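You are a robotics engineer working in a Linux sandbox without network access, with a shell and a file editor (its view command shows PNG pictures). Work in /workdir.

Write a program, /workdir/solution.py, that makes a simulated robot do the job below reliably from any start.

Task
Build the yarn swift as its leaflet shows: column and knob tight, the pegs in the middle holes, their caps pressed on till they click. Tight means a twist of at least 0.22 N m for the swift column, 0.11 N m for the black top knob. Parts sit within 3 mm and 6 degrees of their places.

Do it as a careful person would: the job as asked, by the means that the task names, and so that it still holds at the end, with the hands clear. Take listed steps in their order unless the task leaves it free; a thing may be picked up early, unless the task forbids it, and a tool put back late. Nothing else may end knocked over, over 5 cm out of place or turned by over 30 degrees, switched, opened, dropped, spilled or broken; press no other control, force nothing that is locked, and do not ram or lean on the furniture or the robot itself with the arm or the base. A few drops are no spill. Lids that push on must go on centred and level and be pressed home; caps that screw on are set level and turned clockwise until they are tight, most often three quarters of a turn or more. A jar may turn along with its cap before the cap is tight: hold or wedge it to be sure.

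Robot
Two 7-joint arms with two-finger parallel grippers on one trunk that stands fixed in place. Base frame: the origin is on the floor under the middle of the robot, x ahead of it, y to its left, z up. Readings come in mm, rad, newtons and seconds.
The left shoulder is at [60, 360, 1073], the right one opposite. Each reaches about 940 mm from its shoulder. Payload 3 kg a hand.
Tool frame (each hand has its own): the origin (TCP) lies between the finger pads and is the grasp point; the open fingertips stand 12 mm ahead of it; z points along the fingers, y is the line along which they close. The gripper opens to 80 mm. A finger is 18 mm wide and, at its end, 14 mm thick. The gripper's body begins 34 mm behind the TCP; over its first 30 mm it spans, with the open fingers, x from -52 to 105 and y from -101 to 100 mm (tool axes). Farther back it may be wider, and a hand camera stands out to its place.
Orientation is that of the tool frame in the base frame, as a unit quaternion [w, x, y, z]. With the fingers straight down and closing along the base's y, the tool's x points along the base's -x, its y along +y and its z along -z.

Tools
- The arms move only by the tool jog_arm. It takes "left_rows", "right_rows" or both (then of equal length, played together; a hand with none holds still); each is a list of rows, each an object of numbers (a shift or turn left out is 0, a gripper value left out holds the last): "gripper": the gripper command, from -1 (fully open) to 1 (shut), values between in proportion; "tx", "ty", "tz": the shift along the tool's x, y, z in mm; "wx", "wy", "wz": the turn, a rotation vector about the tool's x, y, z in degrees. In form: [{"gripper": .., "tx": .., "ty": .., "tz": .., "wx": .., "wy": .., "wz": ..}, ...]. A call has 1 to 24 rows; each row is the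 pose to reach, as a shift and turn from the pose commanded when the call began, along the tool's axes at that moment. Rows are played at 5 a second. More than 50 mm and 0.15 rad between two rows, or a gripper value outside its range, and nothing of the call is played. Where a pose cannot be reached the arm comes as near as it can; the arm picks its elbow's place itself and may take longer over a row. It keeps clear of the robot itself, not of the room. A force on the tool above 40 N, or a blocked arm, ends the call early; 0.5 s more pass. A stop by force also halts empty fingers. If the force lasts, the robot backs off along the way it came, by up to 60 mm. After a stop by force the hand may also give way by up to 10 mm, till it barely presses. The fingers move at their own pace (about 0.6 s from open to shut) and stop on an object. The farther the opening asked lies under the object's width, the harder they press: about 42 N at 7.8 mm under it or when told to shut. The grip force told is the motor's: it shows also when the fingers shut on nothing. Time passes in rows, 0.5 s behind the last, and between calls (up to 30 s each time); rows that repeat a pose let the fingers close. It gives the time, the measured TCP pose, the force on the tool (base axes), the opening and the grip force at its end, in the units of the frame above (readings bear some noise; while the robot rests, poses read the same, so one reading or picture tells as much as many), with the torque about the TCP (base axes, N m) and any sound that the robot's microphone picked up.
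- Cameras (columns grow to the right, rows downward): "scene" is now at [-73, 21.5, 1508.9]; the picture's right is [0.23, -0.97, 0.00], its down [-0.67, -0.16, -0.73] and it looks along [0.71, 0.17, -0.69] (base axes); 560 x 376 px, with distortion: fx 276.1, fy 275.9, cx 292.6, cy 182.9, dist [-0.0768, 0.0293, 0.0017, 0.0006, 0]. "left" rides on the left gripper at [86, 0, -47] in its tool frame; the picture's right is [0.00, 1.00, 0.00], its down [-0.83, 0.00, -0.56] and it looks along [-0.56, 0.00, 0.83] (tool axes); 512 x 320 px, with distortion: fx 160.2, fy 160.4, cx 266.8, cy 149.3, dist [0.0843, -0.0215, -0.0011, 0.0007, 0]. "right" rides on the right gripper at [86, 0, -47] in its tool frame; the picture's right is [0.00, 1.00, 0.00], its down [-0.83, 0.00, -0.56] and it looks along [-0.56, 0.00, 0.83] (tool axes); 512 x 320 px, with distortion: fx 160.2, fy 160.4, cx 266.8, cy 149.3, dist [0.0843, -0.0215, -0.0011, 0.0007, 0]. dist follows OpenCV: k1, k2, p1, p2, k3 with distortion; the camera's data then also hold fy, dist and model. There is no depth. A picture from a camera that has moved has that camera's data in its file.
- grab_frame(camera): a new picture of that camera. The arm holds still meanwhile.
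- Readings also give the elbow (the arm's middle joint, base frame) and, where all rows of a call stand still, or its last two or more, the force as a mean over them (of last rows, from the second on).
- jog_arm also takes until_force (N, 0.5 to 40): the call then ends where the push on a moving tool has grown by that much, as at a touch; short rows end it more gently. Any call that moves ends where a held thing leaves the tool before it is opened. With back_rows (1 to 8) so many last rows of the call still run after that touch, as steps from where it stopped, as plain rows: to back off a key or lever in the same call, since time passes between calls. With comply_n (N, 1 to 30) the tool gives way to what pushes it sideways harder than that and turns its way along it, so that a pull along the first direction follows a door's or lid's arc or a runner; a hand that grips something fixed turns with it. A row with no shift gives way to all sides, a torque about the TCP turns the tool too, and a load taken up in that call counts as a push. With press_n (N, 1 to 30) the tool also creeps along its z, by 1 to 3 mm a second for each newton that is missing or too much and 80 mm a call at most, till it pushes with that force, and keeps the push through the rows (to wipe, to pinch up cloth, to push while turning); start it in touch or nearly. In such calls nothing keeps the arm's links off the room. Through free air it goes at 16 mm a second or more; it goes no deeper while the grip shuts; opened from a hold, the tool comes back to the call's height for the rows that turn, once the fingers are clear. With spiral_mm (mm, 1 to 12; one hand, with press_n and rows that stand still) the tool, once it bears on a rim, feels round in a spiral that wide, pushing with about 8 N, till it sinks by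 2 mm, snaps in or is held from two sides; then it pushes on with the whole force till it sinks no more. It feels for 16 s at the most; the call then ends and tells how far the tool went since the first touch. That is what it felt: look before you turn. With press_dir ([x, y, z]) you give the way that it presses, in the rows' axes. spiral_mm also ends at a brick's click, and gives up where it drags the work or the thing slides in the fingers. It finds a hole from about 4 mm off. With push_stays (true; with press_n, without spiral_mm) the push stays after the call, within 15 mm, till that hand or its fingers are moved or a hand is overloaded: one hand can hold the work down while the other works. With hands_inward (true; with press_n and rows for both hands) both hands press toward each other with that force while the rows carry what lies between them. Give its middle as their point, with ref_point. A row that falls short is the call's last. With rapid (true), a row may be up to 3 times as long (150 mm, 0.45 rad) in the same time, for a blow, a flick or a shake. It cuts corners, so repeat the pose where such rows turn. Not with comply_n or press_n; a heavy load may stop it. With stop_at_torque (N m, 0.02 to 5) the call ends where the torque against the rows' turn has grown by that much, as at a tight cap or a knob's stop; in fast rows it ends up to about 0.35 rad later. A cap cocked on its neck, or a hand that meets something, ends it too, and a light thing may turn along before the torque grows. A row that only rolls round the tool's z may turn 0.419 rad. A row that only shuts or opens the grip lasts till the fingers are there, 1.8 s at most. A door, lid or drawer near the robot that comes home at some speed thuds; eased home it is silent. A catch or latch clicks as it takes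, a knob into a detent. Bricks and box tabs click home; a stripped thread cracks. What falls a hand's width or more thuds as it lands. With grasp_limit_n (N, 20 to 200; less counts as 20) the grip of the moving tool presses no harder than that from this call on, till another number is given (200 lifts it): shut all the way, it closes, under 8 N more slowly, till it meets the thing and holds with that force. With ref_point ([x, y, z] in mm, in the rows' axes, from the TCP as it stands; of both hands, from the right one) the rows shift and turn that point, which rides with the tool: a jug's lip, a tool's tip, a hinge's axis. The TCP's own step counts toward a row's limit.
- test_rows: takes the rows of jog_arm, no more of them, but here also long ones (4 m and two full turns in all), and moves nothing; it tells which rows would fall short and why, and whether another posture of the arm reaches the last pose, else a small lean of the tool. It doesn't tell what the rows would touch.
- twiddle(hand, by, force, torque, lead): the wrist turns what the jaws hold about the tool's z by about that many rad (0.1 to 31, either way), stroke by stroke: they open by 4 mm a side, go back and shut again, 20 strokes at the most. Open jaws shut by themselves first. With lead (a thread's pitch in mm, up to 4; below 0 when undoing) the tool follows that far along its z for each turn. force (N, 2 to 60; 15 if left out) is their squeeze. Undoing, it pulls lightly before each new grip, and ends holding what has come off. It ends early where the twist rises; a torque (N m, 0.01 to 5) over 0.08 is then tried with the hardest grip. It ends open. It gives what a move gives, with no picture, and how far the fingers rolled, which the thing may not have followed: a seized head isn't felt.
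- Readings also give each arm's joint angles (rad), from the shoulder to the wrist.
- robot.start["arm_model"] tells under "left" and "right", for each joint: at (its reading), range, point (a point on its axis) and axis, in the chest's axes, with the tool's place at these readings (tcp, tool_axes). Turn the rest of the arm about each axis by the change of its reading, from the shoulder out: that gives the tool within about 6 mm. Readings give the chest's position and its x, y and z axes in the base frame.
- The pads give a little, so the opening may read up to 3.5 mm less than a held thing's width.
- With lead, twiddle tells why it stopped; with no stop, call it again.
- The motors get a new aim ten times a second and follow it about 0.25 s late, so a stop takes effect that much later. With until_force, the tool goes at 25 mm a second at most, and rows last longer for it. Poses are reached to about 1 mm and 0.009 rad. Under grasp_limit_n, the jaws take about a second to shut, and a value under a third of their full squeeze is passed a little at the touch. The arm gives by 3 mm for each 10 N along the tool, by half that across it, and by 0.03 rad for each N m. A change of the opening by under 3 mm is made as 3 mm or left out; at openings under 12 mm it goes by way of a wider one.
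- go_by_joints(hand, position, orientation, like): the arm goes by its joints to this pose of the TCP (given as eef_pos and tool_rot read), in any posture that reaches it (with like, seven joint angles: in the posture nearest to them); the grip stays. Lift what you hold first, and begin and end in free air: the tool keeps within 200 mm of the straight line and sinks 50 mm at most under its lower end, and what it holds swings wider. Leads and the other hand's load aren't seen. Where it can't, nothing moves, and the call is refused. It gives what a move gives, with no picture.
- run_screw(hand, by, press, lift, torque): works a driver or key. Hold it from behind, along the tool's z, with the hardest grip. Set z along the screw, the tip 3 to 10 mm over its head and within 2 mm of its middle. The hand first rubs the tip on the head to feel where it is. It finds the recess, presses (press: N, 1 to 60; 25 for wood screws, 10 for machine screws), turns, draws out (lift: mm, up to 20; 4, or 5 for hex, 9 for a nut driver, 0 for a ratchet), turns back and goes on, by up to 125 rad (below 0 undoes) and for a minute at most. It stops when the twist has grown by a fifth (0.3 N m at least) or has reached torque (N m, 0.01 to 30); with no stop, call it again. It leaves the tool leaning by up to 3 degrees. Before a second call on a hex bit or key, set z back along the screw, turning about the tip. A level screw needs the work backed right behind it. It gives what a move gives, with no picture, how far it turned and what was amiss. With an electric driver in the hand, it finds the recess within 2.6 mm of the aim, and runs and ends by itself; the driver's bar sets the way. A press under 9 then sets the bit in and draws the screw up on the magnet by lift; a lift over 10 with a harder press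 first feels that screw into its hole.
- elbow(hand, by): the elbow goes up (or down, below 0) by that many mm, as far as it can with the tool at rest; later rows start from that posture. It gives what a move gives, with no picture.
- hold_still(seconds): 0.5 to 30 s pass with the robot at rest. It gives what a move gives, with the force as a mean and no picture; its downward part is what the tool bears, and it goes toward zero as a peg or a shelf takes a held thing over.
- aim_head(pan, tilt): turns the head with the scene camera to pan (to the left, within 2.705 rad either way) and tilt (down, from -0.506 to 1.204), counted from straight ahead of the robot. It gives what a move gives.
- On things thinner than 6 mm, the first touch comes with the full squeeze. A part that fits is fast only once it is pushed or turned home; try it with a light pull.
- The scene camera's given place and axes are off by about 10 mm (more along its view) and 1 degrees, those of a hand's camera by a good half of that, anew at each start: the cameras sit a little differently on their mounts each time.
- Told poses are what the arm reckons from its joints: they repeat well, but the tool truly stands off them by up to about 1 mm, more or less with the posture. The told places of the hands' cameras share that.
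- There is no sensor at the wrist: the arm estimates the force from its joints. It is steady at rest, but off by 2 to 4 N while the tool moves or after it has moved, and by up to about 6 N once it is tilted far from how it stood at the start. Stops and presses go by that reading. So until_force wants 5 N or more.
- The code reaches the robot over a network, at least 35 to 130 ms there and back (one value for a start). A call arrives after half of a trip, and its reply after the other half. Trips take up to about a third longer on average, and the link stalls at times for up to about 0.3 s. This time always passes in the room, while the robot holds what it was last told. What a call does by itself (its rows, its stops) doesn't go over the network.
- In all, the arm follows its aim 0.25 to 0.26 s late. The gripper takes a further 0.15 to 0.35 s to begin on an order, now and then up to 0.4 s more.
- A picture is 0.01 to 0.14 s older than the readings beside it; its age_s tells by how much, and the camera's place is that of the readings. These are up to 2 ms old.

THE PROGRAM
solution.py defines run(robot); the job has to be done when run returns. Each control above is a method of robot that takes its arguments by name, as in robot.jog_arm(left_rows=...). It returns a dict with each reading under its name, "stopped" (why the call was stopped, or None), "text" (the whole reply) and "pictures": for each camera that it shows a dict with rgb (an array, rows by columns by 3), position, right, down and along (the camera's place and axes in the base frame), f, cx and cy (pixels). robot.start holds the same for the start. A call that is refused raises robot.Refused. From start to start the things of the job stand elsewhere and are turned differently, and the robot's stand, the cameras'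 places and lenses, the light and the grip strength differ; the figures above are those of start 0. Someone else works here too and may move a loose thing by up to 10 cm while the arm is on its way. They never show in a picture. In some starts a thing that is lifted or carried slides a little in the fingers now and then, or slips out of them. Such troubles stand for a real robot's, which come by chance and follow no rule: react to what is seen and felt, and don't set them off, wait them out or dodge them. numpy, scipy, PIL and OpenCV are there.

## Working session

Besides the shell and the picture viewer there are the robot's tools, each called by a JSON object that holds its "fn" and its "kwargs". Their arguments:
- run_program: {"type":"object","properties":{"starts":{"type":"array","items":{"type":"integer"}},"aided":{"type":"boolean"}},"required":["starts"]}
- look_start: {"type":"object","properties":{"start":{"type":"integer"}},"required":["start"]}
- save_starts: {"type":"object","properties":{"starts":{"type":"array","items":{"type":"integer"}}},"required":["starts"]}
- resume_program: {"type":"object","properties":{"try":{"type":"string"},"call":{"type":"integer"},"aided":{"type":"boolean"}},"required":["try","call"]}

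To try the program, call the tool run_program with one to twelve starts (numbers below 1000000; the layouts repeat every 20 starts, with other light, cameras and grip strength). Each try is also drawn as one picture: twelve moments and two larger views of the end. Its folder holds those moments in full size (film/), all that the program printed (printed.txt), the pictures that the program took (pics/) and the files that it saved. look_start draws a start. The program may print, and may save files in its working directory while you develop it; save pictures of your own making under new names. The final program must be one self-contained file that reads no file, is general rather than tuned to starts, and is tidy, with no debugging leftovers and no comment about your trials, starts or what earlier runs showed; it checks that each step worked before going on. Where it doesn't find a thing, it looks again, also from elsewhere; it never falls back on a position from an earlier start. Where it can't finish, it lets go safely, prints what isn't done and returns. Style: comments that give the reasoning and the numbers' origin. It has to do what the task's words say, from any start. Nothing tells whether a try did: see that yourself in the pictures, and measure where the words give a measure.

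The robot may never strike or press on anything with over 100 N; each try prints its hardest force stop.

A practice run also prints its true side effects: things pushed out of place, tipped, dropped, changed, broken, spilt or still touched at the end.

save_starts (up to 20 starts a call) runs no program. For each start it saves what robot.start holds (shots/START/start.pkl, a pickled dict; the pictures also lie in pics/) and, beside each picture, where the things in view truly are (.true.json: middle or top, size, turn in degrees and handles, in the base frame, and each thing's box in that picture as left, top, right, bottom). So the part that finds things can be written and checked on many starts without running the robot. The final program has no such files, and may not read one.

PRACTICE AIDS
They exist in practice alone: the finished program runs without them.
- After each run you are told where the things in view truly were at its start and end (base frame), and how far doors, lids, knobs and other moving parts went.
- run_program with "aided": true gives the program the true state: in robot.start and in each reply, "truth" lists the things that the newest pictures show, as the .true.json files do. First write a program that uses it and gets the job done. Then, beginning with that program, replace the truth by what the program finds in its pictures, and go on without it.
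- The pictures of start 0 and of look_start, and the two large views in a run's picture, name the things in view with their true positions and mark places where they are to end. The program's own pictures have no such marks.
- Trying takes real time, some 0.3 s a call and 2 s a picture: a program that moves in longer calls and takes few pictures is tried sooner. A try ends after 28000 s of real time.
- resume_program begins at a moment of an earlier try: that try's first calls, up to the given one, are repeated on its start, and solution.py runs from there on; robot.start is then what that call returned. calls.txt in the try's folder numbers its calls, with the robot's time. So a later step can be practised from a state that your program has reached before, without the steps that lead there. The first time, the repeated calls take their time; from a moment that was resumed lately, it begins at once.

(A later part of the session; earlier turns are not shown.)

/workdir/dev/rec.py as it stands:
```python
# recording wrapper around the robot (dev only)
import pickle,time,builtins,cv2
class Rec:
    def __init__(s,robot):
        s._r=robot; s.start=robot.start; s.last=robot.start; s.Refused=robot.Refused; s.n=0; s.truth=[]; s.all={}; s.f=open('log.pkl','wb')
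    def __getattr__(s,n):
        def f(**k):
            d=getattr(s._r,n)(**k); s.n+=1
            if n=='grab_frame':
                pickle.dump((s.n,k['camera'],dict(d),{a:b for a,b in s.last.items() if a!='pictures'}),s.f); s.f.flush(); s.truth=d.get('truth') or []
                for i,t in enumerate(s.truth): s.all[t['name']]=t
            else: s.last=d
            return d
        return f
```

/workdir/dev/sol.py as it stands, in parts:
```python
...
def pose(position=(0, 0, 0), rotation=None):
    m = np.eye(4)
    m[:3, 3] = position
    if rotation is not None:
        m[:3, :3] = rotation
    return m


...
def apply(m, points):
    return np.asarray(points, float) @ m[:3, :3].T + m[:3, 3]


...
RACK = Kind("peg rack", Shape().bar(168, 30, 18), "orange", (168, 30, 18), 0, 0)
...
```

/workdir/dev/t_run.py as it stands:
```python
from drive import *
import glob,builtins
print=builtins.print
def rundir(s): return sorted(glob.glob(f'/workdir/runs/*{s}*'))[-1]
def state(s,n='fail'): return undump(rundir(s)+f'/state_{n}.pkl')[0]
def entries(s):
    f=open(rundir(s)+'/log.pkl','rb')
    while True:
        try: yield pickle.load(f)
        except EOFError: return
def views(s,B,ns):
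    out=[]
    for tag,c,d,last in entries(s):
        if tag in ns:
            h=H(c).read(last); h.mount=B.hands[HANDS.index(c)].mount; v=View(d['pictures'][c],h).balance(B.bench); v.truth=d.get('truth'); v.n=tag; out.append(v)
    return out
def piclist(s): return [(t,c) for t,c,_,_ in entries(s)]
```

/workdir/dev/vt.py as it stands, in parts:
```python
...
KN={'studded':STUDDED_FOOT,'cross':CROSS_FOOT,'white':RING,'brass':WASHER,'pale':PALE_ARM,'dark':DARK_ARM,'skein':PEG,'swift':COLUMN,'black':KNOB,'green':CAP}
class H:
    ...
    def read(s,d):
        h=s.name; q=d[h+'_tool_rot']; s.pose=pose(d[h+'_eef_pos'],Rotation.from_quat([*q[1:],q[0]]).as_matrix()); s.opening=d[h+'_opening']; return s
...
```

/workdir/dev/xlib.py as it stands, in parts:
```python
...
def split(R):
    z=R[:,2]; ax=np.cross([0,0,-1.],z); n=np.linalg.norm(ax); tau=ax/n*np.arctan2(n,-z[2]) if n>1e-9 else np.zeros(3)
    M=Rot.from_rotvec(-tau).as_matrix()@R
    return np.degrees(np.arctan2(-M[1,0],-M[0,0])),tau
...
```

```bash
cd /workdir; cat > dev/t_loads.py <<'EOF'
from t_run import *
def loads(s):
    """pictures with a held part: (n, hand, entry, kind, truth)"""
    for e in entries(s):
        n,c,d,last=e
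        if c=='scene' or last[c+'_grip_force']<10: continue
        h=H(c).read(last)
        for t in d.get('truth') or []:
            k=KN.get(t['name'].split()[0])
            if k and k is not RACK and abs(h.opening-k.grip_width+1)<3 and math.dist(t['centre'],h.pose[:3,3])<32 and np.hypot(*(t['centre']-h.pose[:3,3])[:2])<14: yield n,h,e,k,t; break
if __name__=='__main__':
  for s in sys.argv[1:]:
    out=[];pk=None;pn=0
    for n,h,e,k,t in loads(s):
        q=apply(inv(h.pose),t['centre']); dz=q[2]-(k.grip_height-(t['size'][2]/2))
        if k is not pk or n-pn>12: out.append('|'+k.name.split()[-1][:3]+k.name[0]+'#%d'%n)
        pk,pn=k,n; odd=abs(q[0])>1.6 or abs(dz)>1.6 or t['tilt']>1
        out.append('(%.0f,%.0f,t%d)'%(q[0],dz,t['tilt']) if odd else '.')
    print(s,'gf',e[3][e[1]+'_grip_force'],''.join(out))
EOF
cd dev; grep -n "^KN\|^def \|^class " vt.py; python t_loads.py 035_start16{0,1,3,4,5,6,7,9} 035_start17{0,3}
```

```text
6:KN={'studded':STUDDED_FOOT,'cross':CROSS_FOOT,'white':RING,'brass':WASHER,'pale':PALE_ARM,'dark':DARK_ARM,'skein':PEG,'swift':COLUMN,'black':KNOB,'green':CAP}
7:class H:
11:def load(f):
18:def true_things(*truths):
27:def rack_of(things):
30:def draw(v,things,scene=None,k=3,box=None):
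38:def save(name,ims,cols):
43:def mount_err(h): return np.r_[h.mount[:3,3]-NOMINAL_MOUNT[:3,3],rotvec(inv(NOMINAL_MOUNT)@h.mount)/DEG]
035_start160 gf 33.1 |colc#47(1,-2,t1)|knob#62(3,0,t0)|capg#91(-1,3,t0)|capg#110(-3,2,t1)|capg#144(-3,1,t0)|foos#161.|fooc#188..|colc#214..|rinw#340..|armp#361..|armd#394..|wasb#419..|knob#439..|pegp#606..|pegp#627..|pegp#648..(-2,-0,t1)|pegp#683..|pegp#702..|capg#722..|capg#754..|capg#784...|capg#820..|capg#851..
035_start161 gf 40.3 |colc#48(3,-0,t0)|knob#78(-3,-1,t0)|knob#112(-4,1,t0)|knob#149(-4,1,t0)|knob#182(-4,-1,t1)|knob#220(-4,-0,t1)
035_start163 gf 20.4 |colc#49(-9,-3,t0)|wasb#68(5,-0,t0)|knob#84.|capg#101.|foos#119.|colc#134.
035_start164 gf 25.2 |armp#63.|wasb#98(5,1,t0)|capg#113(-0,2,t0)|foos#128.|fooc#143..|colc#169..|rinw#262..|armp#312..|armd#334(-0,4,t0)
035_start165 gf 25.6 |wasb#63(6,-0,t1)|knob#79(3,-2,t1)|capg#95(-6,4,t0)|foos#114.|fooc#131..|colc#159..|rinw#250..|armp#271..|armd#307..|wasb#333..|knob#354..|pegp#447..|pegp#467..|pegp#490(-0,2,t1).|pegp#511..|capg#531..|capg#561..|capg#592..|capg#626...|capg#661..|capg#694..|capg#727.
035_start166 gf 39.9 |wasb#65(5,1,t0)|knob#80.|capg#117.|capg#133.|foos#149.|fooc#176..|colc#203..|rinw#303..|armp#324(1,3,t0)(1,3,t1)(1,3,t2)(1,4,t1)(1,3,t2)(1,3,t2)(1,4,t2)(1,3,t1)(1,4,t2)|armp#403..|armd#425..|wasb#450..|knob#469..|capg#617(1,2,t0)|pegp#632..|pegp#651(-1,0,t2)(-1,0,t2)|pegp#670..|pegp#689..|capg#708(-2,-0,t0).|capg#740..|capg#770..|capg#801(-2,0,t0).
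035_start167 gf 38.1 |wasb#52(3,0,t0)|knob#137(-1,6,t0)|capg#154.|foos#170.|fooc#185..|colc#211..|rinw#316..|armp#337..|armd#373..|wasb#398..|knob#418..
035_start169 gf 28.2 |rinw#51(1,2,t0)|capg#90(1,7,t0)|capg#107.|capg#124.|foos#143.|fooc#186..|colc#212..|rinw#314..|armp#336..|armd#368..|wasb#393..|knob#414..
035_start170 gf 26.0 |wasb#51(4,0,t0)|knob#67(2,-1,t0)|capg#136(5,-0,t180)|foos#153.|fooc#181..|colc#209..|rinw#337..|armp#358..|armd#391..|wasb#417..|knob#437..|pegp#549......|pegp#589..|pegp#630..|pegp#652..|capg#672(-1,3,t0)(-0,3,t0)|capg#702(-1,-0,t55)
035_start173 gf 29.2 |wasb#74(6,0,t0)|capg#90.|capg#105.|foos#165.|fooc#180..|colc#207..|rinw#315..|armp#337..|armd#372..|wasb#397..|knob#417..|pegp#604..|pegp#625..|pegp#645..
```

```bash
cd /workdir; grep -B5 -A3 "!#82" runs/035_start170/out.txt | cut -c1-330;  grep -B4 -A3 "!#281" runs/035_start164/out.txt | cut -c1-250;  grep -B6 -A3 "!#335" runs/035_start164/out.txt | cut -c1-250; for s in 160 161 163 164 165 166 167 169 170 173; do grep -E "^#[0-9]+ t=" runs/035_start$s/out.txt | grep -v mount | awk -v s=$s 'BEGIN{printf "%s: ",s}{printf "%s-%s-%s-%s ",$3,$4,$(NF-2),$(NF-1)}END{print ""}'; done
```

```text
     glide z 22.1 lag 0.8 F[0.6 1.2 2.8] op 30.5  
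   refit black d[1.6 0.5 0.0] 0.31/70
#71 t=150 l carry green cap t0 257,333>90,229
   refit green d[0.0 0.7 0.0] 0.54/29
   refit green d[-0.4 1.1 0.0] 0.46/59
     !#82 stopped in row 4: the held thing left the tool; the commanded pose is now the  ['stopped in row 4: the held thing left the tool; '] z 73 op 0.0
#82 TROUBLE the left hand was stopped: stopped in row 4: the held thing left the tool;  @ ['carry', 'set_down', 'go', 'move']
     elbow 62>33 err 0.9
   now cross d[0.4 -0.3 0.0] y0.4 pale  d[-0.5 -0.1 0.0] y-0.4 studd d[0.3 0.2 0.0] y0.1 dark  d[-0.6 0.1 0.0] y-0.1 white d[0.3 0.1 0.0] green d[0.6 0.4 0.0] green d[0.1 -0.1 0.0] green d[1.0 0.4 0.0] colum d[1.0 0.0 0.0] brass d[-0.1 -0.6 0.0] black d[0.8 0.1 0.0] green d[2.9 -1.1 0.0] t0/180 | tilted: [('green peg cap', [792.
#272 t=419 l mount pale arm t0 70,369>212,381
     elbow 47>47 err 0.2
   refit pale  d[0.8 -0.1 0.0] y0.3 0.78/117
   refit pale  d[1.0 -0.3 0.0] y0.3 0.73/163
     !#281 stopped in row 4: the held thing left the tool; the commanded pose is now the  ['stopped in row 4: the held thing left the tool; '] z 32 op 0.0
#281 TROUBLE the left hand was stopped: stopped in row 4: the held thing left the tool;  @ ['mount', 'take', 'move']
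     elbow 46>47 err 0.6
     elbow 46>46 err 0.8
   swift colum d[-0.2 -0.3 -0.6] 0.37/67 white d[-0.2 0.7 -0.6] 0.19/6 pale  d[0.1 -0.1 -0.2] y-0.4 0.71/152
#323 t=501 l mount dark arm t0 111,569>212,382
   refit dark  d[0.4 0.8 0.0] y0.3 0.62/113
   refit dark  d[0.3 1.1 0.0] y0.4 0.55/152
   load dark  d[0.3 -0.2 5.1] y-0.6 in hand [-0.4 0.2 22.1] 0.25/121
   swift colum d[0.3 -0.8 -0.2] 0.23/64 white d[0.3 0.2 -0.2] 0.03/0 pale  d[0.5 -0.5 -0.2] y-0.3 0.67/150
     !#335 stopped in row 7: the held thing left the tool; the commanded pose is now the  ['stopped in row 7: the held thing left the tool; '] z 142 op 0.0
#335 TROUBLE the left hand was stopped: stopped in row 7: the held thing left the tool;  @ ['mount', 'insert', 'line_up', 'move']
     elbow 67>19 err 0.3
     elbow 118>65 err 0.6
160: l-carry-column-t8 l-carry-knob-t13 l-drag-foot-t0 l-carry-cap-t43 r-carry-cap-t25 r-carry-cap-t25 l-drag-foot-t0 l-drag-arm-t20 
161: r-carry-column-t13 l-drag-arm-t0 r-carry-knob-t25 r-carry-knob-t25 r-carry-knob-t25 r-carry-knob-t25 r-carry-knob-t25 r-carry-cap-t47 
163: r-carry-column-t37 l-carry-washer-t0 l-carry-knob-t8 r-carry-cap-t0 l-carry-column-t0 l-drag-foot-t0 l-drag-foot-t0 l-drag-foot-t0 l-drag-foot-t0 l-drag-foot-t0 
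164: l-drag-foot-t0 l-carry-arm-t0 l-carry-arm-t0 l-carry-arm-t0 l-carry-washer-t8 l-carry-cap-t13 
165: l-drag-foot-t0 l-carry-washer-t0 r-carry-knob-t23 r-carry-cap-t18 l-drag-arm-t12 
166: l-drag-foot-t0 l-carry-washer-t0 l-carry-knob-t0 r-carry-cap-t8 r-carry-cap-t8 l-carry-cap-t0 l-drag-arm-t0 l-carry-cap-t18 
167: l-carry-washer-t0 r-carry-knob-t51 r-carry-knob-t51 r-carry-knob-t51 r-carry-knob-t51 r-carry-knob-t51 l-carry-cap-t8 l-drag-arm-t0 
169: l-carry-ring-t8 l-drag-arm-t0 r-carry-cap-t47 r-carry-cap-t8 r-carry-cap-t0 r-drag-foot-t0 l-drag-foot-t12 l-drag-arm-t0 
170: l-carry-washer-t0 r-carry-knob-t18 l-carry-cap-t0 l-carry-cap-t8 l-carry-cap-t8 l-carry-cap-t8 l-drag-foot-t12 l-drag-arm-t0 
173: l-carry-washer-t0 l-carry-washer-t18 r-carry-cap-t18 r-carry-cap-t8 l-carry-foot-t0 l-carry-foot-t0 l-drag-arm-t0 
```

```bash
cd /workdir && ls && wc -l src/* && cat drive.py && df -h /workdir
```

```text
dev
pics
runs
shots
solution.py
src
start0
view
    99 src/a_head.py
   147 src/b_parts.py
   133 src/c_view.py
   175 src/d_fit.py
    62 src/e_table.py
   116 src/f_find.py
   197 src/g_arm.py
   159 src/h_room.py
   390 src/i_plan.py
    77 src/j_swift.py
   137 src/k_survey.py
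   212 src/l_skills.py
   224 src/m_build.py
  2128 total
```

```bash
cd /workdir && cat src/a_head.py src/b_parts.py src/c_view.py src/d_fit.py
```

```text
"""Builds the yarn swift in the order of its leaflet.

Lengths are in mm and angles in rad.  A pose is a 4x4 matrix in the robot's base frame.
"""
import copy
import functools
import itertools
import math
from dataclasses import dataclass

import cv2
import numpy as np
from numpy.linalg import inv
from scipy.spatial.distance import cdist
from scipy.spatial.transform import Rotation

HANDS = ("left", "right")
UP = np.array([0.0, 0.0, 1.0])
DEG = math.pi / 180

# The bench, measured in rectified pictures.  Its frame has the origin at the front right
# corner of the top, x toward the wall and y to the left.
TABLE_Z = 745.0
TABLE_DEPTH, TABLE_WIDTH = 500.0, 670.0
LEAFLET_X, LEAFLET_Y = 371.0, (139.0, 561.0)    # the foot of the leaflet, which leans back


class Trouble(Exception):
    """A step did not work out; the message says what was seen or felt."""


# ---------------------------------------------------------------------------- geometry

def dot(a, b):
    return np.einsum("...i,...i->...", a, b)[..., None]


def cross(a, b):
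    """As np.cross, but far quicker on small arrays."""
    return a[..., [1, 2, 0]] * b[..., [2, 0, 1]] - a[..., [2, 0, 1]] * b[..., [1, 2, 0]]


def unit(v):
    return v / (np.sqrt(dot(v, v)) + 1e-12)


def heading(angle):
    return np.array([math.cos(angle), math.sin(angle), 0.0])


def wrap(angle, period=2 * math.pi):
    return (angle + period / 2) % period - period / 2


def rot(vector):
    """Rotation matrix of a rotation vector."""
    return cv2.Rodrigues(np.asarray(vector, float))[0]


def rotvec(matrix):
    return Rotation.from_matrix(matrix[:3, :3]).as_rotvec()


def pose(position=(0, 0, 0), rotation=None):
    m = np.eye(4)
    m[:3, 3] = position
    if rotation is not None:
        m[:3, :3] = rotation
    return m


def flat(x, y, yaw=0.0, z=TABLE_Z):
    """Pose of something that stands upright."""
    return pose((x, y, z), rot(UP * yaw))


def apply(m, points):
    return np.asarray(points, float) @ m[:3, :3].T + m[:3, 3]


def shifted(m, shift):
    return pose(shift) @ m


def raised(m, height):
    return shifted(m, UP * height)


def yaw_of(m):
    return math.atan2(m[1, 0], m[0, 0])


def tilt_of(m):
    return math.acos(np.clip(m[2, 2], -1, 1))


def apart(a, b):
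    """Level distance between two poses."""
    return float(np.linalg.norm(a[:2, 3] - b[:2, 3]))


# ---------------------------------------------------------------------------- the parts

class Shape:
    """Samples of a part's edges, to be matched with pictures, and the solids that it is made
    of.  The origin lies under its middle; a bar runs along x."""

    def __init__(self):
        self.rows, self.solids = [], []

    def edges(self, points, tangents, first, second, marked=False, coloured=True):
        """Samples between two faces with these normals.  They show where one face is turned
        away; `marked` ones, such as the rim of a dark hole, show anyway."""
        # Corners are rounded off, and at the bottom they also fade into the part's shadow.
        bevel = -0.35 if marked else np.where(points[..., 2:] == 0, 0.8, 0.2)
        points = points - bevel * unit(first + second)
        columns = np.broadcast_arrays(points, tangents, first, second, [marked, coloured, 0.0])
        self.rows.append(np.stack(columns, -2).reshape(-1, 5, 3))
        table = np.concatenate(self.rows)
        self.points, self.tangents, self.first, self.second = table[:, :4].transpose(1, 0, 2)
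        self.marked, self.coloured = table[:, 4, :2].T > 0

    def lathe(self, profile, x=0.0, coloured=True):
        """Adds an upright round piece from its (radius, height) profile, bottom first."""
        turn = np.arange(32) * math.pi / 16
        out, before, after = (np.array([heading(a + d) for a in turn])
                              for d in (0, -math.pi / 32, math.pi / 32))
        around, centre = np.cross(UP, out), np.array([x, 0.0, 0.0])
        profile = np.array([(0, profile[0][1]), *profile, (0, profile[-1][1])], float)
        ways = unit(np.diff(profile, axis=0))
        for k in range(1, len(ways)):
            (r, z), (end_r, end_z), (a, b), (c, d) = *profile[k:k + 2], *ways[k - 1:k + 1]
            if a * d - b * c > 0:
                self.edges(centre + r * out + z * UP, around, b * out - a * UP, d * out - c * UP,
                           coloured=coloured)
            if end_z > z:
                for along in spaced(end_z - z, 2.5):
                    self.edges(centre + (r + along * c / d) * out + (z + along) * UP,
                               c * out + d * UP, d * before - c * UP, d * after - c * UP,
                               coloured=coloured)
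                r = (r + end_r) / 2
                self.solids.append((centre + (-r, -r, z), centre + (r, r, end_z), True))
        return self

    def bar(self, length, width, height, notch=0.0):
        """Adds a bar with a half-deep notch that wide, on top or (below 0) underneath."""
        end, side, gap = length / 2, width / 2, abs(notch) / 2
        outline = [(-end, 0), (end, 0), (end, height), (-end, height)]
        if notch:
            level = height if notch > 0 else 0
            cut = [(gap, level), (gap, height / 2), (-gap, height / 2), (-gap, level)]
            outline = (outline[:3] + cut + outline[3:] if notch > 0
                       else outline[:1] + cut[::-1] + outline[1:])
            floor = height / 2 * (notch < 0)
            self.solids.append(((-gap, -side, floor), (gap, side, floor + height / 2), False))
        self.solids += [((-end, -side, 0), (-gap, side, height), False),
                        ((gap, -side, 0), (end, side, height), False)]
        corners, y = np.insert(np.array(outline, float), 1, 0, axis=1), np.array([0, 1.0, 0])
        steps = np.roll(corners, -1, 0) - corners
        normals = np.cross(unit(steps), -y)
        for k, corner in enumerate(corners):
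            if np.dot(steps[k], normals[k - 1]) < 0:
                self.edges(corner + np.outer(spaced(width, 4) - side, y), y, normals[k - 1],
                           normals[k])
            line = corner + np.outer(spaced(np.linalg.norm(steps[k]), 6), unit(steps[k]))
            for sign in (1, -1):
                self.edges(line + sign * side * y, unit(steps[k]), sign * y, normals[k])
        return self

    def holes(self, radius, height, *places):
        out = np.array([heading(a) for a in np.arange(12) * math.pi / 6])
        for x in places:
            self.edges((x, 0, height) + radius * out, np.cross(UP, out), UP, -out, marked=True)
        return self

    def rim(self, *corners):
        """Adds the edges of a level top, clockwise from corner to corner."""
        corners = np.insert(np.array(corners, float), 2, 0, axis=1)
        for corner, step in zip(corners, np.diff(corners, axis=0)):
            line = corner + np.outer(spaced(np.linalg.norm(step), 8), unit(step))
            self.edges(line, unit(step), UP, np.cross(UP, unit(step)), marked=True)
        return self


def spaced(length, step):
    count = max(1, round(length / step))
    return (np.arange(count) + 0.5) * length / count


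@dataclass(eq=False)
class Kind:
    name: str
    shape: Shape
    colour: str
    size: tuple          # length, width, height
    grip_height: float   # of the TCP over the part's bottom
    grip_width: float

    @property
    def is_bar(self):
        return self.size[0] > 100


# Sizes were measured in calibrated close pictures.  The fingertips stand 12 ahead of the TCP,
# so a grip height of 12.7 takes a flat part with the tips just off the table.  The bars that
# lap over another one are held high, since the tips come down on that other bar.
HOLE_PLACES = [side * x for x in (85, 115, 145) for side in (1, -1)]
PEG_CIRCLE, RACK_PITCH = 115.0, 42.0
RACK_HOLES = RACK_PITCH * np.array([-1.5, -0.5, 0.5, 1.5])
STUDDED_FOOT = Kind("studded foot", Shape().bar(240, 36, 22, 37).lathe([(4, 11), (4, 34)],
                                                                       coloured=False),
                    "orange", (240, 36, 22), 15, 36)
CROSS_FOOT = Kind("cross foot", Shape().bar(240, 36, 22, -37).holes(4.5, 22, 0),
                  "orange", (240, 36, 22), 24, 36)
COLUMN = Kind("column", Shape().lathe([(17, 0), (17, 12), (13, 22), (13, 28), (17, 37), (17, 40)])
              .lathe([(5, 40), (5, 71), (3, 71), (3, 80)], coloured=False),
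              "brown", (34, 34, 80), 58, 10)
RING = Kind("white ring", Shape().lathe([(16, 0), (16, 6)]).holes(5.4, 6, 0),
            "white", (32, 32, 6), 12.7, 32)
PALE_ARM = Kind("pale arm", Shape().bar(320, 26, 20, 26.8).holes(4.4, 20, *HOLE_PLACES)
                .holes(5.4, 10, 0), "pale", (320, 26, 20), 12.7, 26)
DARK_ARM = Kind("dark arm", Shape().bar(320, 26, 20, -26.8).holes(4.4, 20, *HOLE_PLACES)
                .holes(5.4, 20, 0), "brown", (320, 26, 20), 22, 26)
WASHER = Kind("brass washer", Shape().lathe([(12, 0), (12, 4)]).holes(5.4, 4, 0),
              "brass", (24, 24, 4), 12.5, 24)
KNOB = Kind("black knob", Shape().lathe([(11.4, 0), (11.4, 10), (15.8, 14), (15.8, 22), (11, 25)]),
            "black", (32, 32, 25), 22, 32)
PEG = Kind("peg", Shape().lathe([(4, 0), (4, 12), (7, 12), (7, 71.7), (4, 71.7), (4, 80)]),
           "pale", (14, 14, 80), 57, 14)
CAP = Kind("green cap", Shape().lathe([(11, 0), (12, 3), (12, 12), (9.5, 16), (6.5, 18)]),
           "green", (24, 24, 18), 13, 24)
RACK = Kind("peg rack", Shape().bar(168, 30, 18), "orange", (168, 30, 18), 0, 0)
LEAFLET = Kind("leaflet", Shape().bar(4, 422, 308), None, (4, 422, 308), 0, 0)
BENCH = Kind("bench", Shape().rim((450, 0), (0, 0), (0, TABLE_WIDTH), (450, TABLE_WIDTH)),
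             None, (TABLE_DEPTH, TABLE_WIDTH, 0), 0, 0)


@dataclass(eq=False)
class Thing:
    kind: Kind
    pose: np.ndarray
    present: bool = True    # False for a seat that is still empty

    @property
    def place(self):
        return self.pose[:3, 3]


# ---------------------------------------------------------------------------- pictures

# Nominal seat of a hand's camera in the tool frame (columns: right, down, along).
_S, _C = math.sin(34.2 * DEG), math.cos(34.2 * DEG)
NOMINAL_MOUNT = pose((85.9, 0, -47.5), np.array([[0, 1, 0], [-_C, 0, -_S], [-_S, 0, _C]]).T)

# Colours against the bench's grey top, as measured on the parts under many lights: the hue (the
# direction of log(G/B), log(R/G) in degrees) with how far a pixel strays from it, and then
# ranges of saturation and log brightness, which differ between lit and shaded faces.
COLOURS = {"white": (35, 0.03, ((-0.04, 0.06), (0.32, 1.0))),
           "black": (35, 0.04, ((-0.1, 0.08), (-3.0, -0.9))),
           "pale": (34, 0.025, ((0.17, 0.45), (0.15, 1.0)), ((0.36, 0.6), (-1.3, 0.2))),
           "orange": (45, 0.04, ((0.55, 0.85), (-1.3, 0.2))),
           "brown": (57, 0.035, ((0.33, 0.62), (-2.2, -0.3))),
           "brass": (20, 0.06, ((0.6, 1.2), (-1.0, 0.4)), ((0.45, 0.8), (0.0, 0.6))),
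           "green": (-34, 0.07, ((0.42, 0.8), (-1.5, 0.3)))}


def segments_hit_box(start, ends, low, high, is_round=False):
    """Which segments from one start to many ends pass through an axis-aligned box, or through
    the upright cylinder inside it."""
    step = ends - start + 1e-9
    a, b = (low - start) / step, (high - start) / step
    near, far = np.minimum(a, b).T, np.maximum(a, b).T
    enter = np.maximum(np.maximum(near[0], near[1]), np.maximum(near[2], 0))
    leave = np.minimum(np.minimum(far[0], far[1]), np.minimum(far[2], 1))
    hit = enter < leave
    if is_round:
        start, step = (start - np.add(low, high) / 2)[:2], step[..., :2]
        nearest = np.clip(-(step @ start) / (step ** 2).sum(-1), enter, leave)
        hit &= np.linalg.norm(start + nearest[..., None] * step, axis=-1) < (high[0] - low[0]) / 2
    return hit


class View:
    """One picture and where it was taken from.  A hand's camera is placed by the tool's pose
    and the hand's calibrated mount, so a better mount corrects older pictures too."""

    def __init__(self, picture, hand=None):
        self.rgb = picture["rgb"].astype(np.float32)
        self.lens = (picture["f"], picture.get("fy", picture["f"]), picture["cx"], picture["cy"])
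        self.dist = tuple(picture.get("dist", (0, 0, 0, 0, 0)))
        self.hand, self.tones, self.colours, self.load = hand, None, {}, []
        if hand is None:
            axes = np.array([picture[k] for k in ("right", "down", "along")]).T
            self.camera, self.own = pose(picture["position"], axes), np.zeros(self.rgb.shape[:2])
        else:
            self.tool, self.opening = hand.pose.copy(), hand.opening
            if hand.load:
                self.load = [Thing(hand.load.kind, self.tool @ hand.load.pose)]
            self.remount()

    def remount(self):
        """Places the camera and masks the gripper's own fingers and palm."""
        self.camera, self.own = self.tool @ self.hand.mount, np.zeros(self.rgb.shape[:2], np.uint8)
        half = self.opening / 2
        pieces = [((-22, 22), (y, y + 25), (-70, -33)) for y in range(0, 100, 25)]
        pieces += [((-10, 10), (half - 0.5, half + 16), (-8, 13)),
                   ((-11, 11), (half + 1, half + 24), (-22, -6)),
                   ((-12, 12), (half, half + 28), (-40, -20))]
        for piece, side in itertools.product(pieces, (1, -1)):
            corners = np.array(list(itertools.product(*piece))) * (1, side, 1)
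            uv = self.project(apply(self.tool, corners))[0].round().astype(np.int32)
            cv2.fillConvexPoly(self.own, cv2.convexHull(uv), 1)

    def project(self, points):
        """Pixels of points in the room, and which of them the picture shows."""
        (fx, fy, cx, cy), (k1, k2, p1, p2, k3) = self.lens, self.dist
        q = (points - self.camera[:3, 3]) @ self.camera[:3, :3]
        depth = np.maximum(q[..., 2], 5.0)
        x, y = q[..., 0] / depth, q[..., 1] / depth
        # The lens model folds back beyond about 60 degrees off the axis.
        r2 = np.minimum(x * x + y * y, 2.9)
        bend = 1 + r2 * (k1 + r2 * (k2 + r2 * k3))
        u = (x * bend + 2 * p1 * x * y + p2 * (r2 + 2 * x * x)) * fx + cx
        v = (y * bend + p1 * (r2 + 2 * y * y) + 2 * p2 * x * y) * fy + cy
        rows, columns = self.own.shape
        shown = (q[..., 2] > 10) & (r2 < 2.9) & (u > 2) & (v > 2) & (u < columns - 3) & (v < rows - 3)
        shown &= self.own[(v * shown).astype(int), (u * shown).astype(int)] == 0
        return np.stack([u, v], -1), shown

    def sample(self, uv, image=None):
        uv = np.clip(uv, -9, 2000).astype(np.float32)
        return cv2.remap(self.rgb if image is None else image, uv[..., 0], uv[..., 1],
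                         cv2.INTER_LINEAR, borderMode=cv2.BORDER_REPLICATE)

    def balance(self, bench):
        """Takes the bench's grey top as the reference for exposure and colour cast.  The light
        changes across the bench, so the reference starts as the less reddish half of what shows
        within the top's outline and then follows what is like it from place to place."""
        light = np.log(self.rgb + 8)
        tones = np.stack([light[..., 0] - light[..., 1], light[..., 1] - light[..., 2],
                          light.mean(-1)], -1)
        points = plane_grid(bench.frame, (10, 490), (10, 660), 18).reshape(-1, 3)
        uv, shown = self.project(points)
        shown &= ~hidden_by(bench.leaflet, self.camera[:3, 3], points, 8.0)
        nodes = np.mgrid[8:tones.shape[1]:16, 8:tones.shape[0]:16].T
        uv = uv[shown] if shown.sum() > 15 else nodes.reshape(-1, 2)
        top = self.sample(uv[None], tones)[0]
        grey = np.median(top[top[:, 0] <= np.percentile(top[:, 0], 45)], 0)
        for places in (uv, uv, uv, nodes.reshape(-1, 2)):
            trust = np.exp(-0.5 * (((top - grey) / (0.04, 0.05, 0.3)) ** 2).sum(-1)) + 1e-5
            weight = trust / (1 + cdist(places, uv, "sqeuclidean") / 30 ** 2) ** 3
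            grey = weight @ top / weight.sum(1, keepdims=True)
        grey = grey.reshape(*nodes.shape[:2], 3).astype(np.float32)
        self.tones, self.colours = tones - cv2.resize(grey, tones.shape[1::-1]), {}
        return self

    def likeness(self, colour):
        """How well each pixel fits a colour, from 0 to 1."""
        if colour not in self.colours:
            hue, stray, *faces = COLOURS[colour]
            red, green, light = cv2.split(self.tones)
            c, s = math.cos(hue * DEG), math.sin(hue * DEG)
            saturation, aside = c * green + s * red, c * red - s * green
            off = np.min([np.hypot((saturation - saturation.clip(*strong)) / 0.04,
                                   (light - light.clip(*bright)) / 0.08)
                          for strong, bright in faces], 0)
            self.colours[colour] = np.clip((4 - np.hypot(off, aside / stray)) / 3, 0, 1)
        return self.colours[colour]

    def rectify(self, points, image=None):
        """The picture resampled at a grid of points, and where that is valid."""
        uv, shown = self.project(points)
        return self.sample(uv, image), shown


def plane_grid(frame, x_range, y_range, step, height=0.0):
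    """Points on a level plane of a frame; rows follow its x and columns its y."""
    x, y = np.meshgrid(np.arange(*x_range, step), np.arange(*y_range, step), indexing="ij")
    return apply(frame, np.stack([x, y, np.full_like(x, height, float)], -1))


# ---------------------------------------------------------------------------- fitting shapes

def hidden_by(thing, eye, points, grow):
    """Which points a thing, grown by so much, hides from the eye."""
    into = inv(thing.pose)
    eye, points = apply(into, eye), apply(into, points)
    hidden = np.zeros(len(points), bool)
    length, width, height = thing.kind.size
    near = segments_hit_box(eye, points, (-length / 2 - grow, -width / 2 - grow, -grow),
                            (length / 2 + grow, width / 2 + grow, height + 12 + grow))
    if near.any():
        for low, high, is_round in thing.kind.shape.solids:
            hidden[near] |= segments_hit_box(eye, points[near], np.subtract(low, grow),
                                             np.add(high, grow), is_round)
    return hidden


def may_hide(scene, eye, thing):
    """The other things that come near enough to the line of sight to hide some of a thing."""
    others = [t for t in scene if t is not thing]
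    centres = np.array([t.place + t.pose[:3, 2] * t.kind.size[2] / 2 for t in [thing, *others]]) - eye
    radii = np.array([math.hypot(*t.kind.size) / 2 for t in [thing, *others]])
    along = np.clip(centres @ centres[0] / (centres[0] @ centres[0]), 0, 1)
    near = np.linalg.norm(centres - along[:, None] * centres[0], axis=1) < radii + radii[0]
    return itertools.compress(others, near[1:])


class Outline:
    """The edge samples of a thing that should show in a view: where they are in the room and
    in the picture, and which way is out of the thing there."""

    def __init__(self, view, thing, scene):
        shape, eye, turn = thing.kind.shape, view.camera[:3, 3], thing.pose[:3, :3].T
        sight = unit(apply(inv(thing.pose), eye) - shape.points)
        first, second = dot(sight, shape.first)[:, 0], dot(sight, shape.second)[:, 0]
        index = np.flatnonzero(np.where(shape.marked, first > 0.25, first * second < 0))
        points = apply(thing.pose, shape.points[index])
        out = unit(shape.first + shape.second)[index] @ turn
        uv, keep = view.project(points)
        if keep.any():
            keep &= ~hidden_by(thing, eye, points + 1.3 * out, 0.0)
            for other in may_hide(scene + view.load, eye, thing):
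                keep &= ~hidden_by(other, eye, points + 2.2 * out, 0.7)
        index, out = index[keep], out[keep]
        self.view, self.colour, self.points, self.uv = view, thing.kind.colour, points[keep], uv[keep]
        self.coloured, self.marked = shape.coloured[index], shape.marked[index]
        # How the picture's point moves with the point in the room, in pixels per mm.
        nearby = view.project(self.points[:, None] + np.eye(3) / 4)[0]
        self.slope = 4 * (nearby - self.uv[:, None]).transpose(0, 2, 1)
        out[self.marked] = shape.second[index][self.marked] @ turn
        along, out = (np.einsum("nij,nj->ni", self.slope, v)
                      for v in (shape.tangents[index] @ turn, out))
        across = unit(along)[:, ::-1] * (1, -1)
        self.normal = across * np.sign(dot(across, out))

    def profiles(self, steps, image=None):
        """The picture along a short line out through each sample."""
        line = self.uv[:, None] + steps[:, None] * self.normal[:, None]
        along = (self.normal[:, ::-1] * (1, -1))[:, None]
        return sum(self.view.sample(line + k * along, image) for k in (-1, 0, 1)) / 3

    def measure(self, reach):
        """How far out of the drawn outline the picture's edge lies, and a weight for that.
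        From afar the edge is where the part's colour ends; near by, it is the steepest change."""
        if reach > 3 and self.colour:
            steps = np.arange(-reach - 3, reach + 3.01, 0.5)
            total = np.cumsum(self.profiles(steps, self.view.likeness(self.colour)), 1)
            change = (2 * total[:, 5:-5] - total[:, :-10] - total[:, 10:]).clip(0) / 5
            steps, faint = steps[5:-5] + 0.25, 0.3
            change *= (self.coloured & ~self.marked)[:, None]
        else:
            steps = np.arange(-reach - 1, reach + 1.01, 0.25)
            profile = self.profiles(steps)
            change = np.linalg.norm(profile[:, 6:] - profile[:, :-6], axis=2)
            steps, faint = steps[3:-3], 6 + 0.12 * profile.mean((1, 2))
        middle = change[:, 1:-1]
        peak = (middle >= change[:, :-2]) & (middle > change[:, 2:])
        best = (middle * peak * np.exp(-0.5 * (steps[1:-1] / (0.8 * reach)) ** 2)).argmax(1)
        rows = np.arange(len(best))
        a, b, c = (change[rows, best + k] for k in range(3))
        between = np.clip((a - c) / (a - 2 * b + c - 1e-6), -2, 2) * (steps[1] - steps[0]) / 2
        return steps[best + 1] + between, peak[rows, best] * b ** 2 / (b ** 2 + faint ** 2)


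def support(views, thing, scene):
    """How well the pictures bear a thing out (0 to 1), and how many pixels of its outline they
    should show: edges where it ends, and its colour just inside them."""
    edges = colour = seen = 0.0
    for view in views:
        outline = Outline(view, thing, scene)
        if len(outline.uv):
            # Near views count more: they show more pixels of it.
            share = view.lens[0] / np.linalg.norm(outline.points - view.camera[:3, 3], axis=1)
            offset, weight = outline.measure(2)
            inside = outline.profiles(np.array([-1.8]), view.likeness(outline.colour))[:, 0]
            edges += share @ (weight * np.exp(-0.5 * (offset / 0.8) ** 2))
            colour += share @ np.where(outline.coloured, inside, 0.7)
            seen += share.sum()
    return edges * colour / (seen + 4) ** 2, seen


def tint(views, thing, scene):
    """How much of a thing's colour shows just inside its outline; a coarser test."""
    inside = [outline.profiles(np.array([-3.0]), outline.view.likeness(outline.colour))[:, 0]
              for outline in (Outline(view, thing, scene) for view in views) if len(outline.uv)]
    return np.concatenate([[0], *inside]).mean()


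def best_fit(views, groups, scene, play, schedules):
    """Tries several series of reaches and keeps the fit that the pictures bear out best.  The
    long reaches go by colour, which can mislead when the start was good already."""
    things = list(dict.fromkeys(itertools.chain(*groups)))
    before, fits = [thing.pose for thing in things], []
    for reaches in schedules:
        for thing, m in zip(things, before):
            thing.pose = m
        adjust(views, groups, scene, play, reaches=reaches)
        fits.append((sum(support(views, thing, scene)[0] for thing in things if thing.present),
                     [thing.pose for thing in things]))
    for thing, m in zip(things, max(fits, key=lambda fit: fit[0])[1]):
        thing.pose = m


def moved(m, step, frame):
    """A pose after a shift and turn given in some frame."""
    return frame @ pose(step[:3], rot(step[3:])) @ inv(frame) @ m


def levers(outline, frame):
    """Outward motion of the outline's pixels for each shift and turn in a frame."""
    push = np.einsum("ni,nij->nj", outline.normal, outline.slope) @ frame[:3, :3]
    return np.hstack([push, np.cross(apply(inv(frame), outline.points), push)])


def adjust(views, groups, scene, play, hand=None, reaches=(3, 2, 2, 1.5)):
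    """Moves rigid groups of things till their outlines lie on the pictures' edges.  `play` is
    how far each may be off, as three shifts and three turns in its first thing's frame; groups
    may lie within each other.  With a hand, its camera's mount is fitted as well."""
    mount_play = np.array([6, 6, 6, DEG, DEG, DEG]) * (hand is not None)
    # The last unknown is how much blur fattens every outline, in pixels.
    scale = np.concatenate([*np.broadcast_to(play, (len(groups), 6)), mount_play, [0.15]])
    things = [thing for thing in dict.fromkeys(itertools.chain(*groups)) if thing.present]
    total = np.zeros(len(scale))
    for reach in reaches:
        rows, offsets, weights = [np.zeros((0, len(scale)))], [[]], [[]]
        for view, thing in itertools.product(views, things):
            outline = Outline(view, thing, scene)
            if len(outline.uv):
                row = np.ones((len(outline.uv), len(scale)))
                for k, group in enumerate(groups):
                    row[:, 6 * k:6 * k + 6] = levers(outline, group[0].pose) if thing in group else 0
                row[:, -7:-1] = -levers(outline, view.camera) * (view.hand is hand)
                offset, weight = outline.measure(reach)
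                rows.append(row * scale)
                offsets.append(offset)
                weights.append(weight)
        rows, offsets, weights = map(np.concatenate, (rows, offsets, weights))
        total[-1], step = 0, np.zeros(len(scale))
        for spread in (reach, reach / 2, reach / 4, reach / 4):
            # Edges scatter by about 0.2 px, but neighbours err alike: 0.5 px allows for that.
            weight = weights / (1 + ((offsets - rows @ step) / spread) ** 2) ** 2 / 0.5 ** 2
            normal = (rows.T * weight) @ rows + np.eye(len(scale))
            step = np.linalg.solve(normal, rows.T @ (weight * offsets) - total)
        total += step
        step *= scale
        for k, group in enumerate(groups):
            frame = group[0].pose
            for thing in group:
                thing.pose = moved(thing.pose, step[6 * k:6 * k + 6], frame)
        if hand is not None:
            hand.mount = moved(hand.mount, step[-7:-1], hand.mount)
            for view in views:
                view.remount()
```

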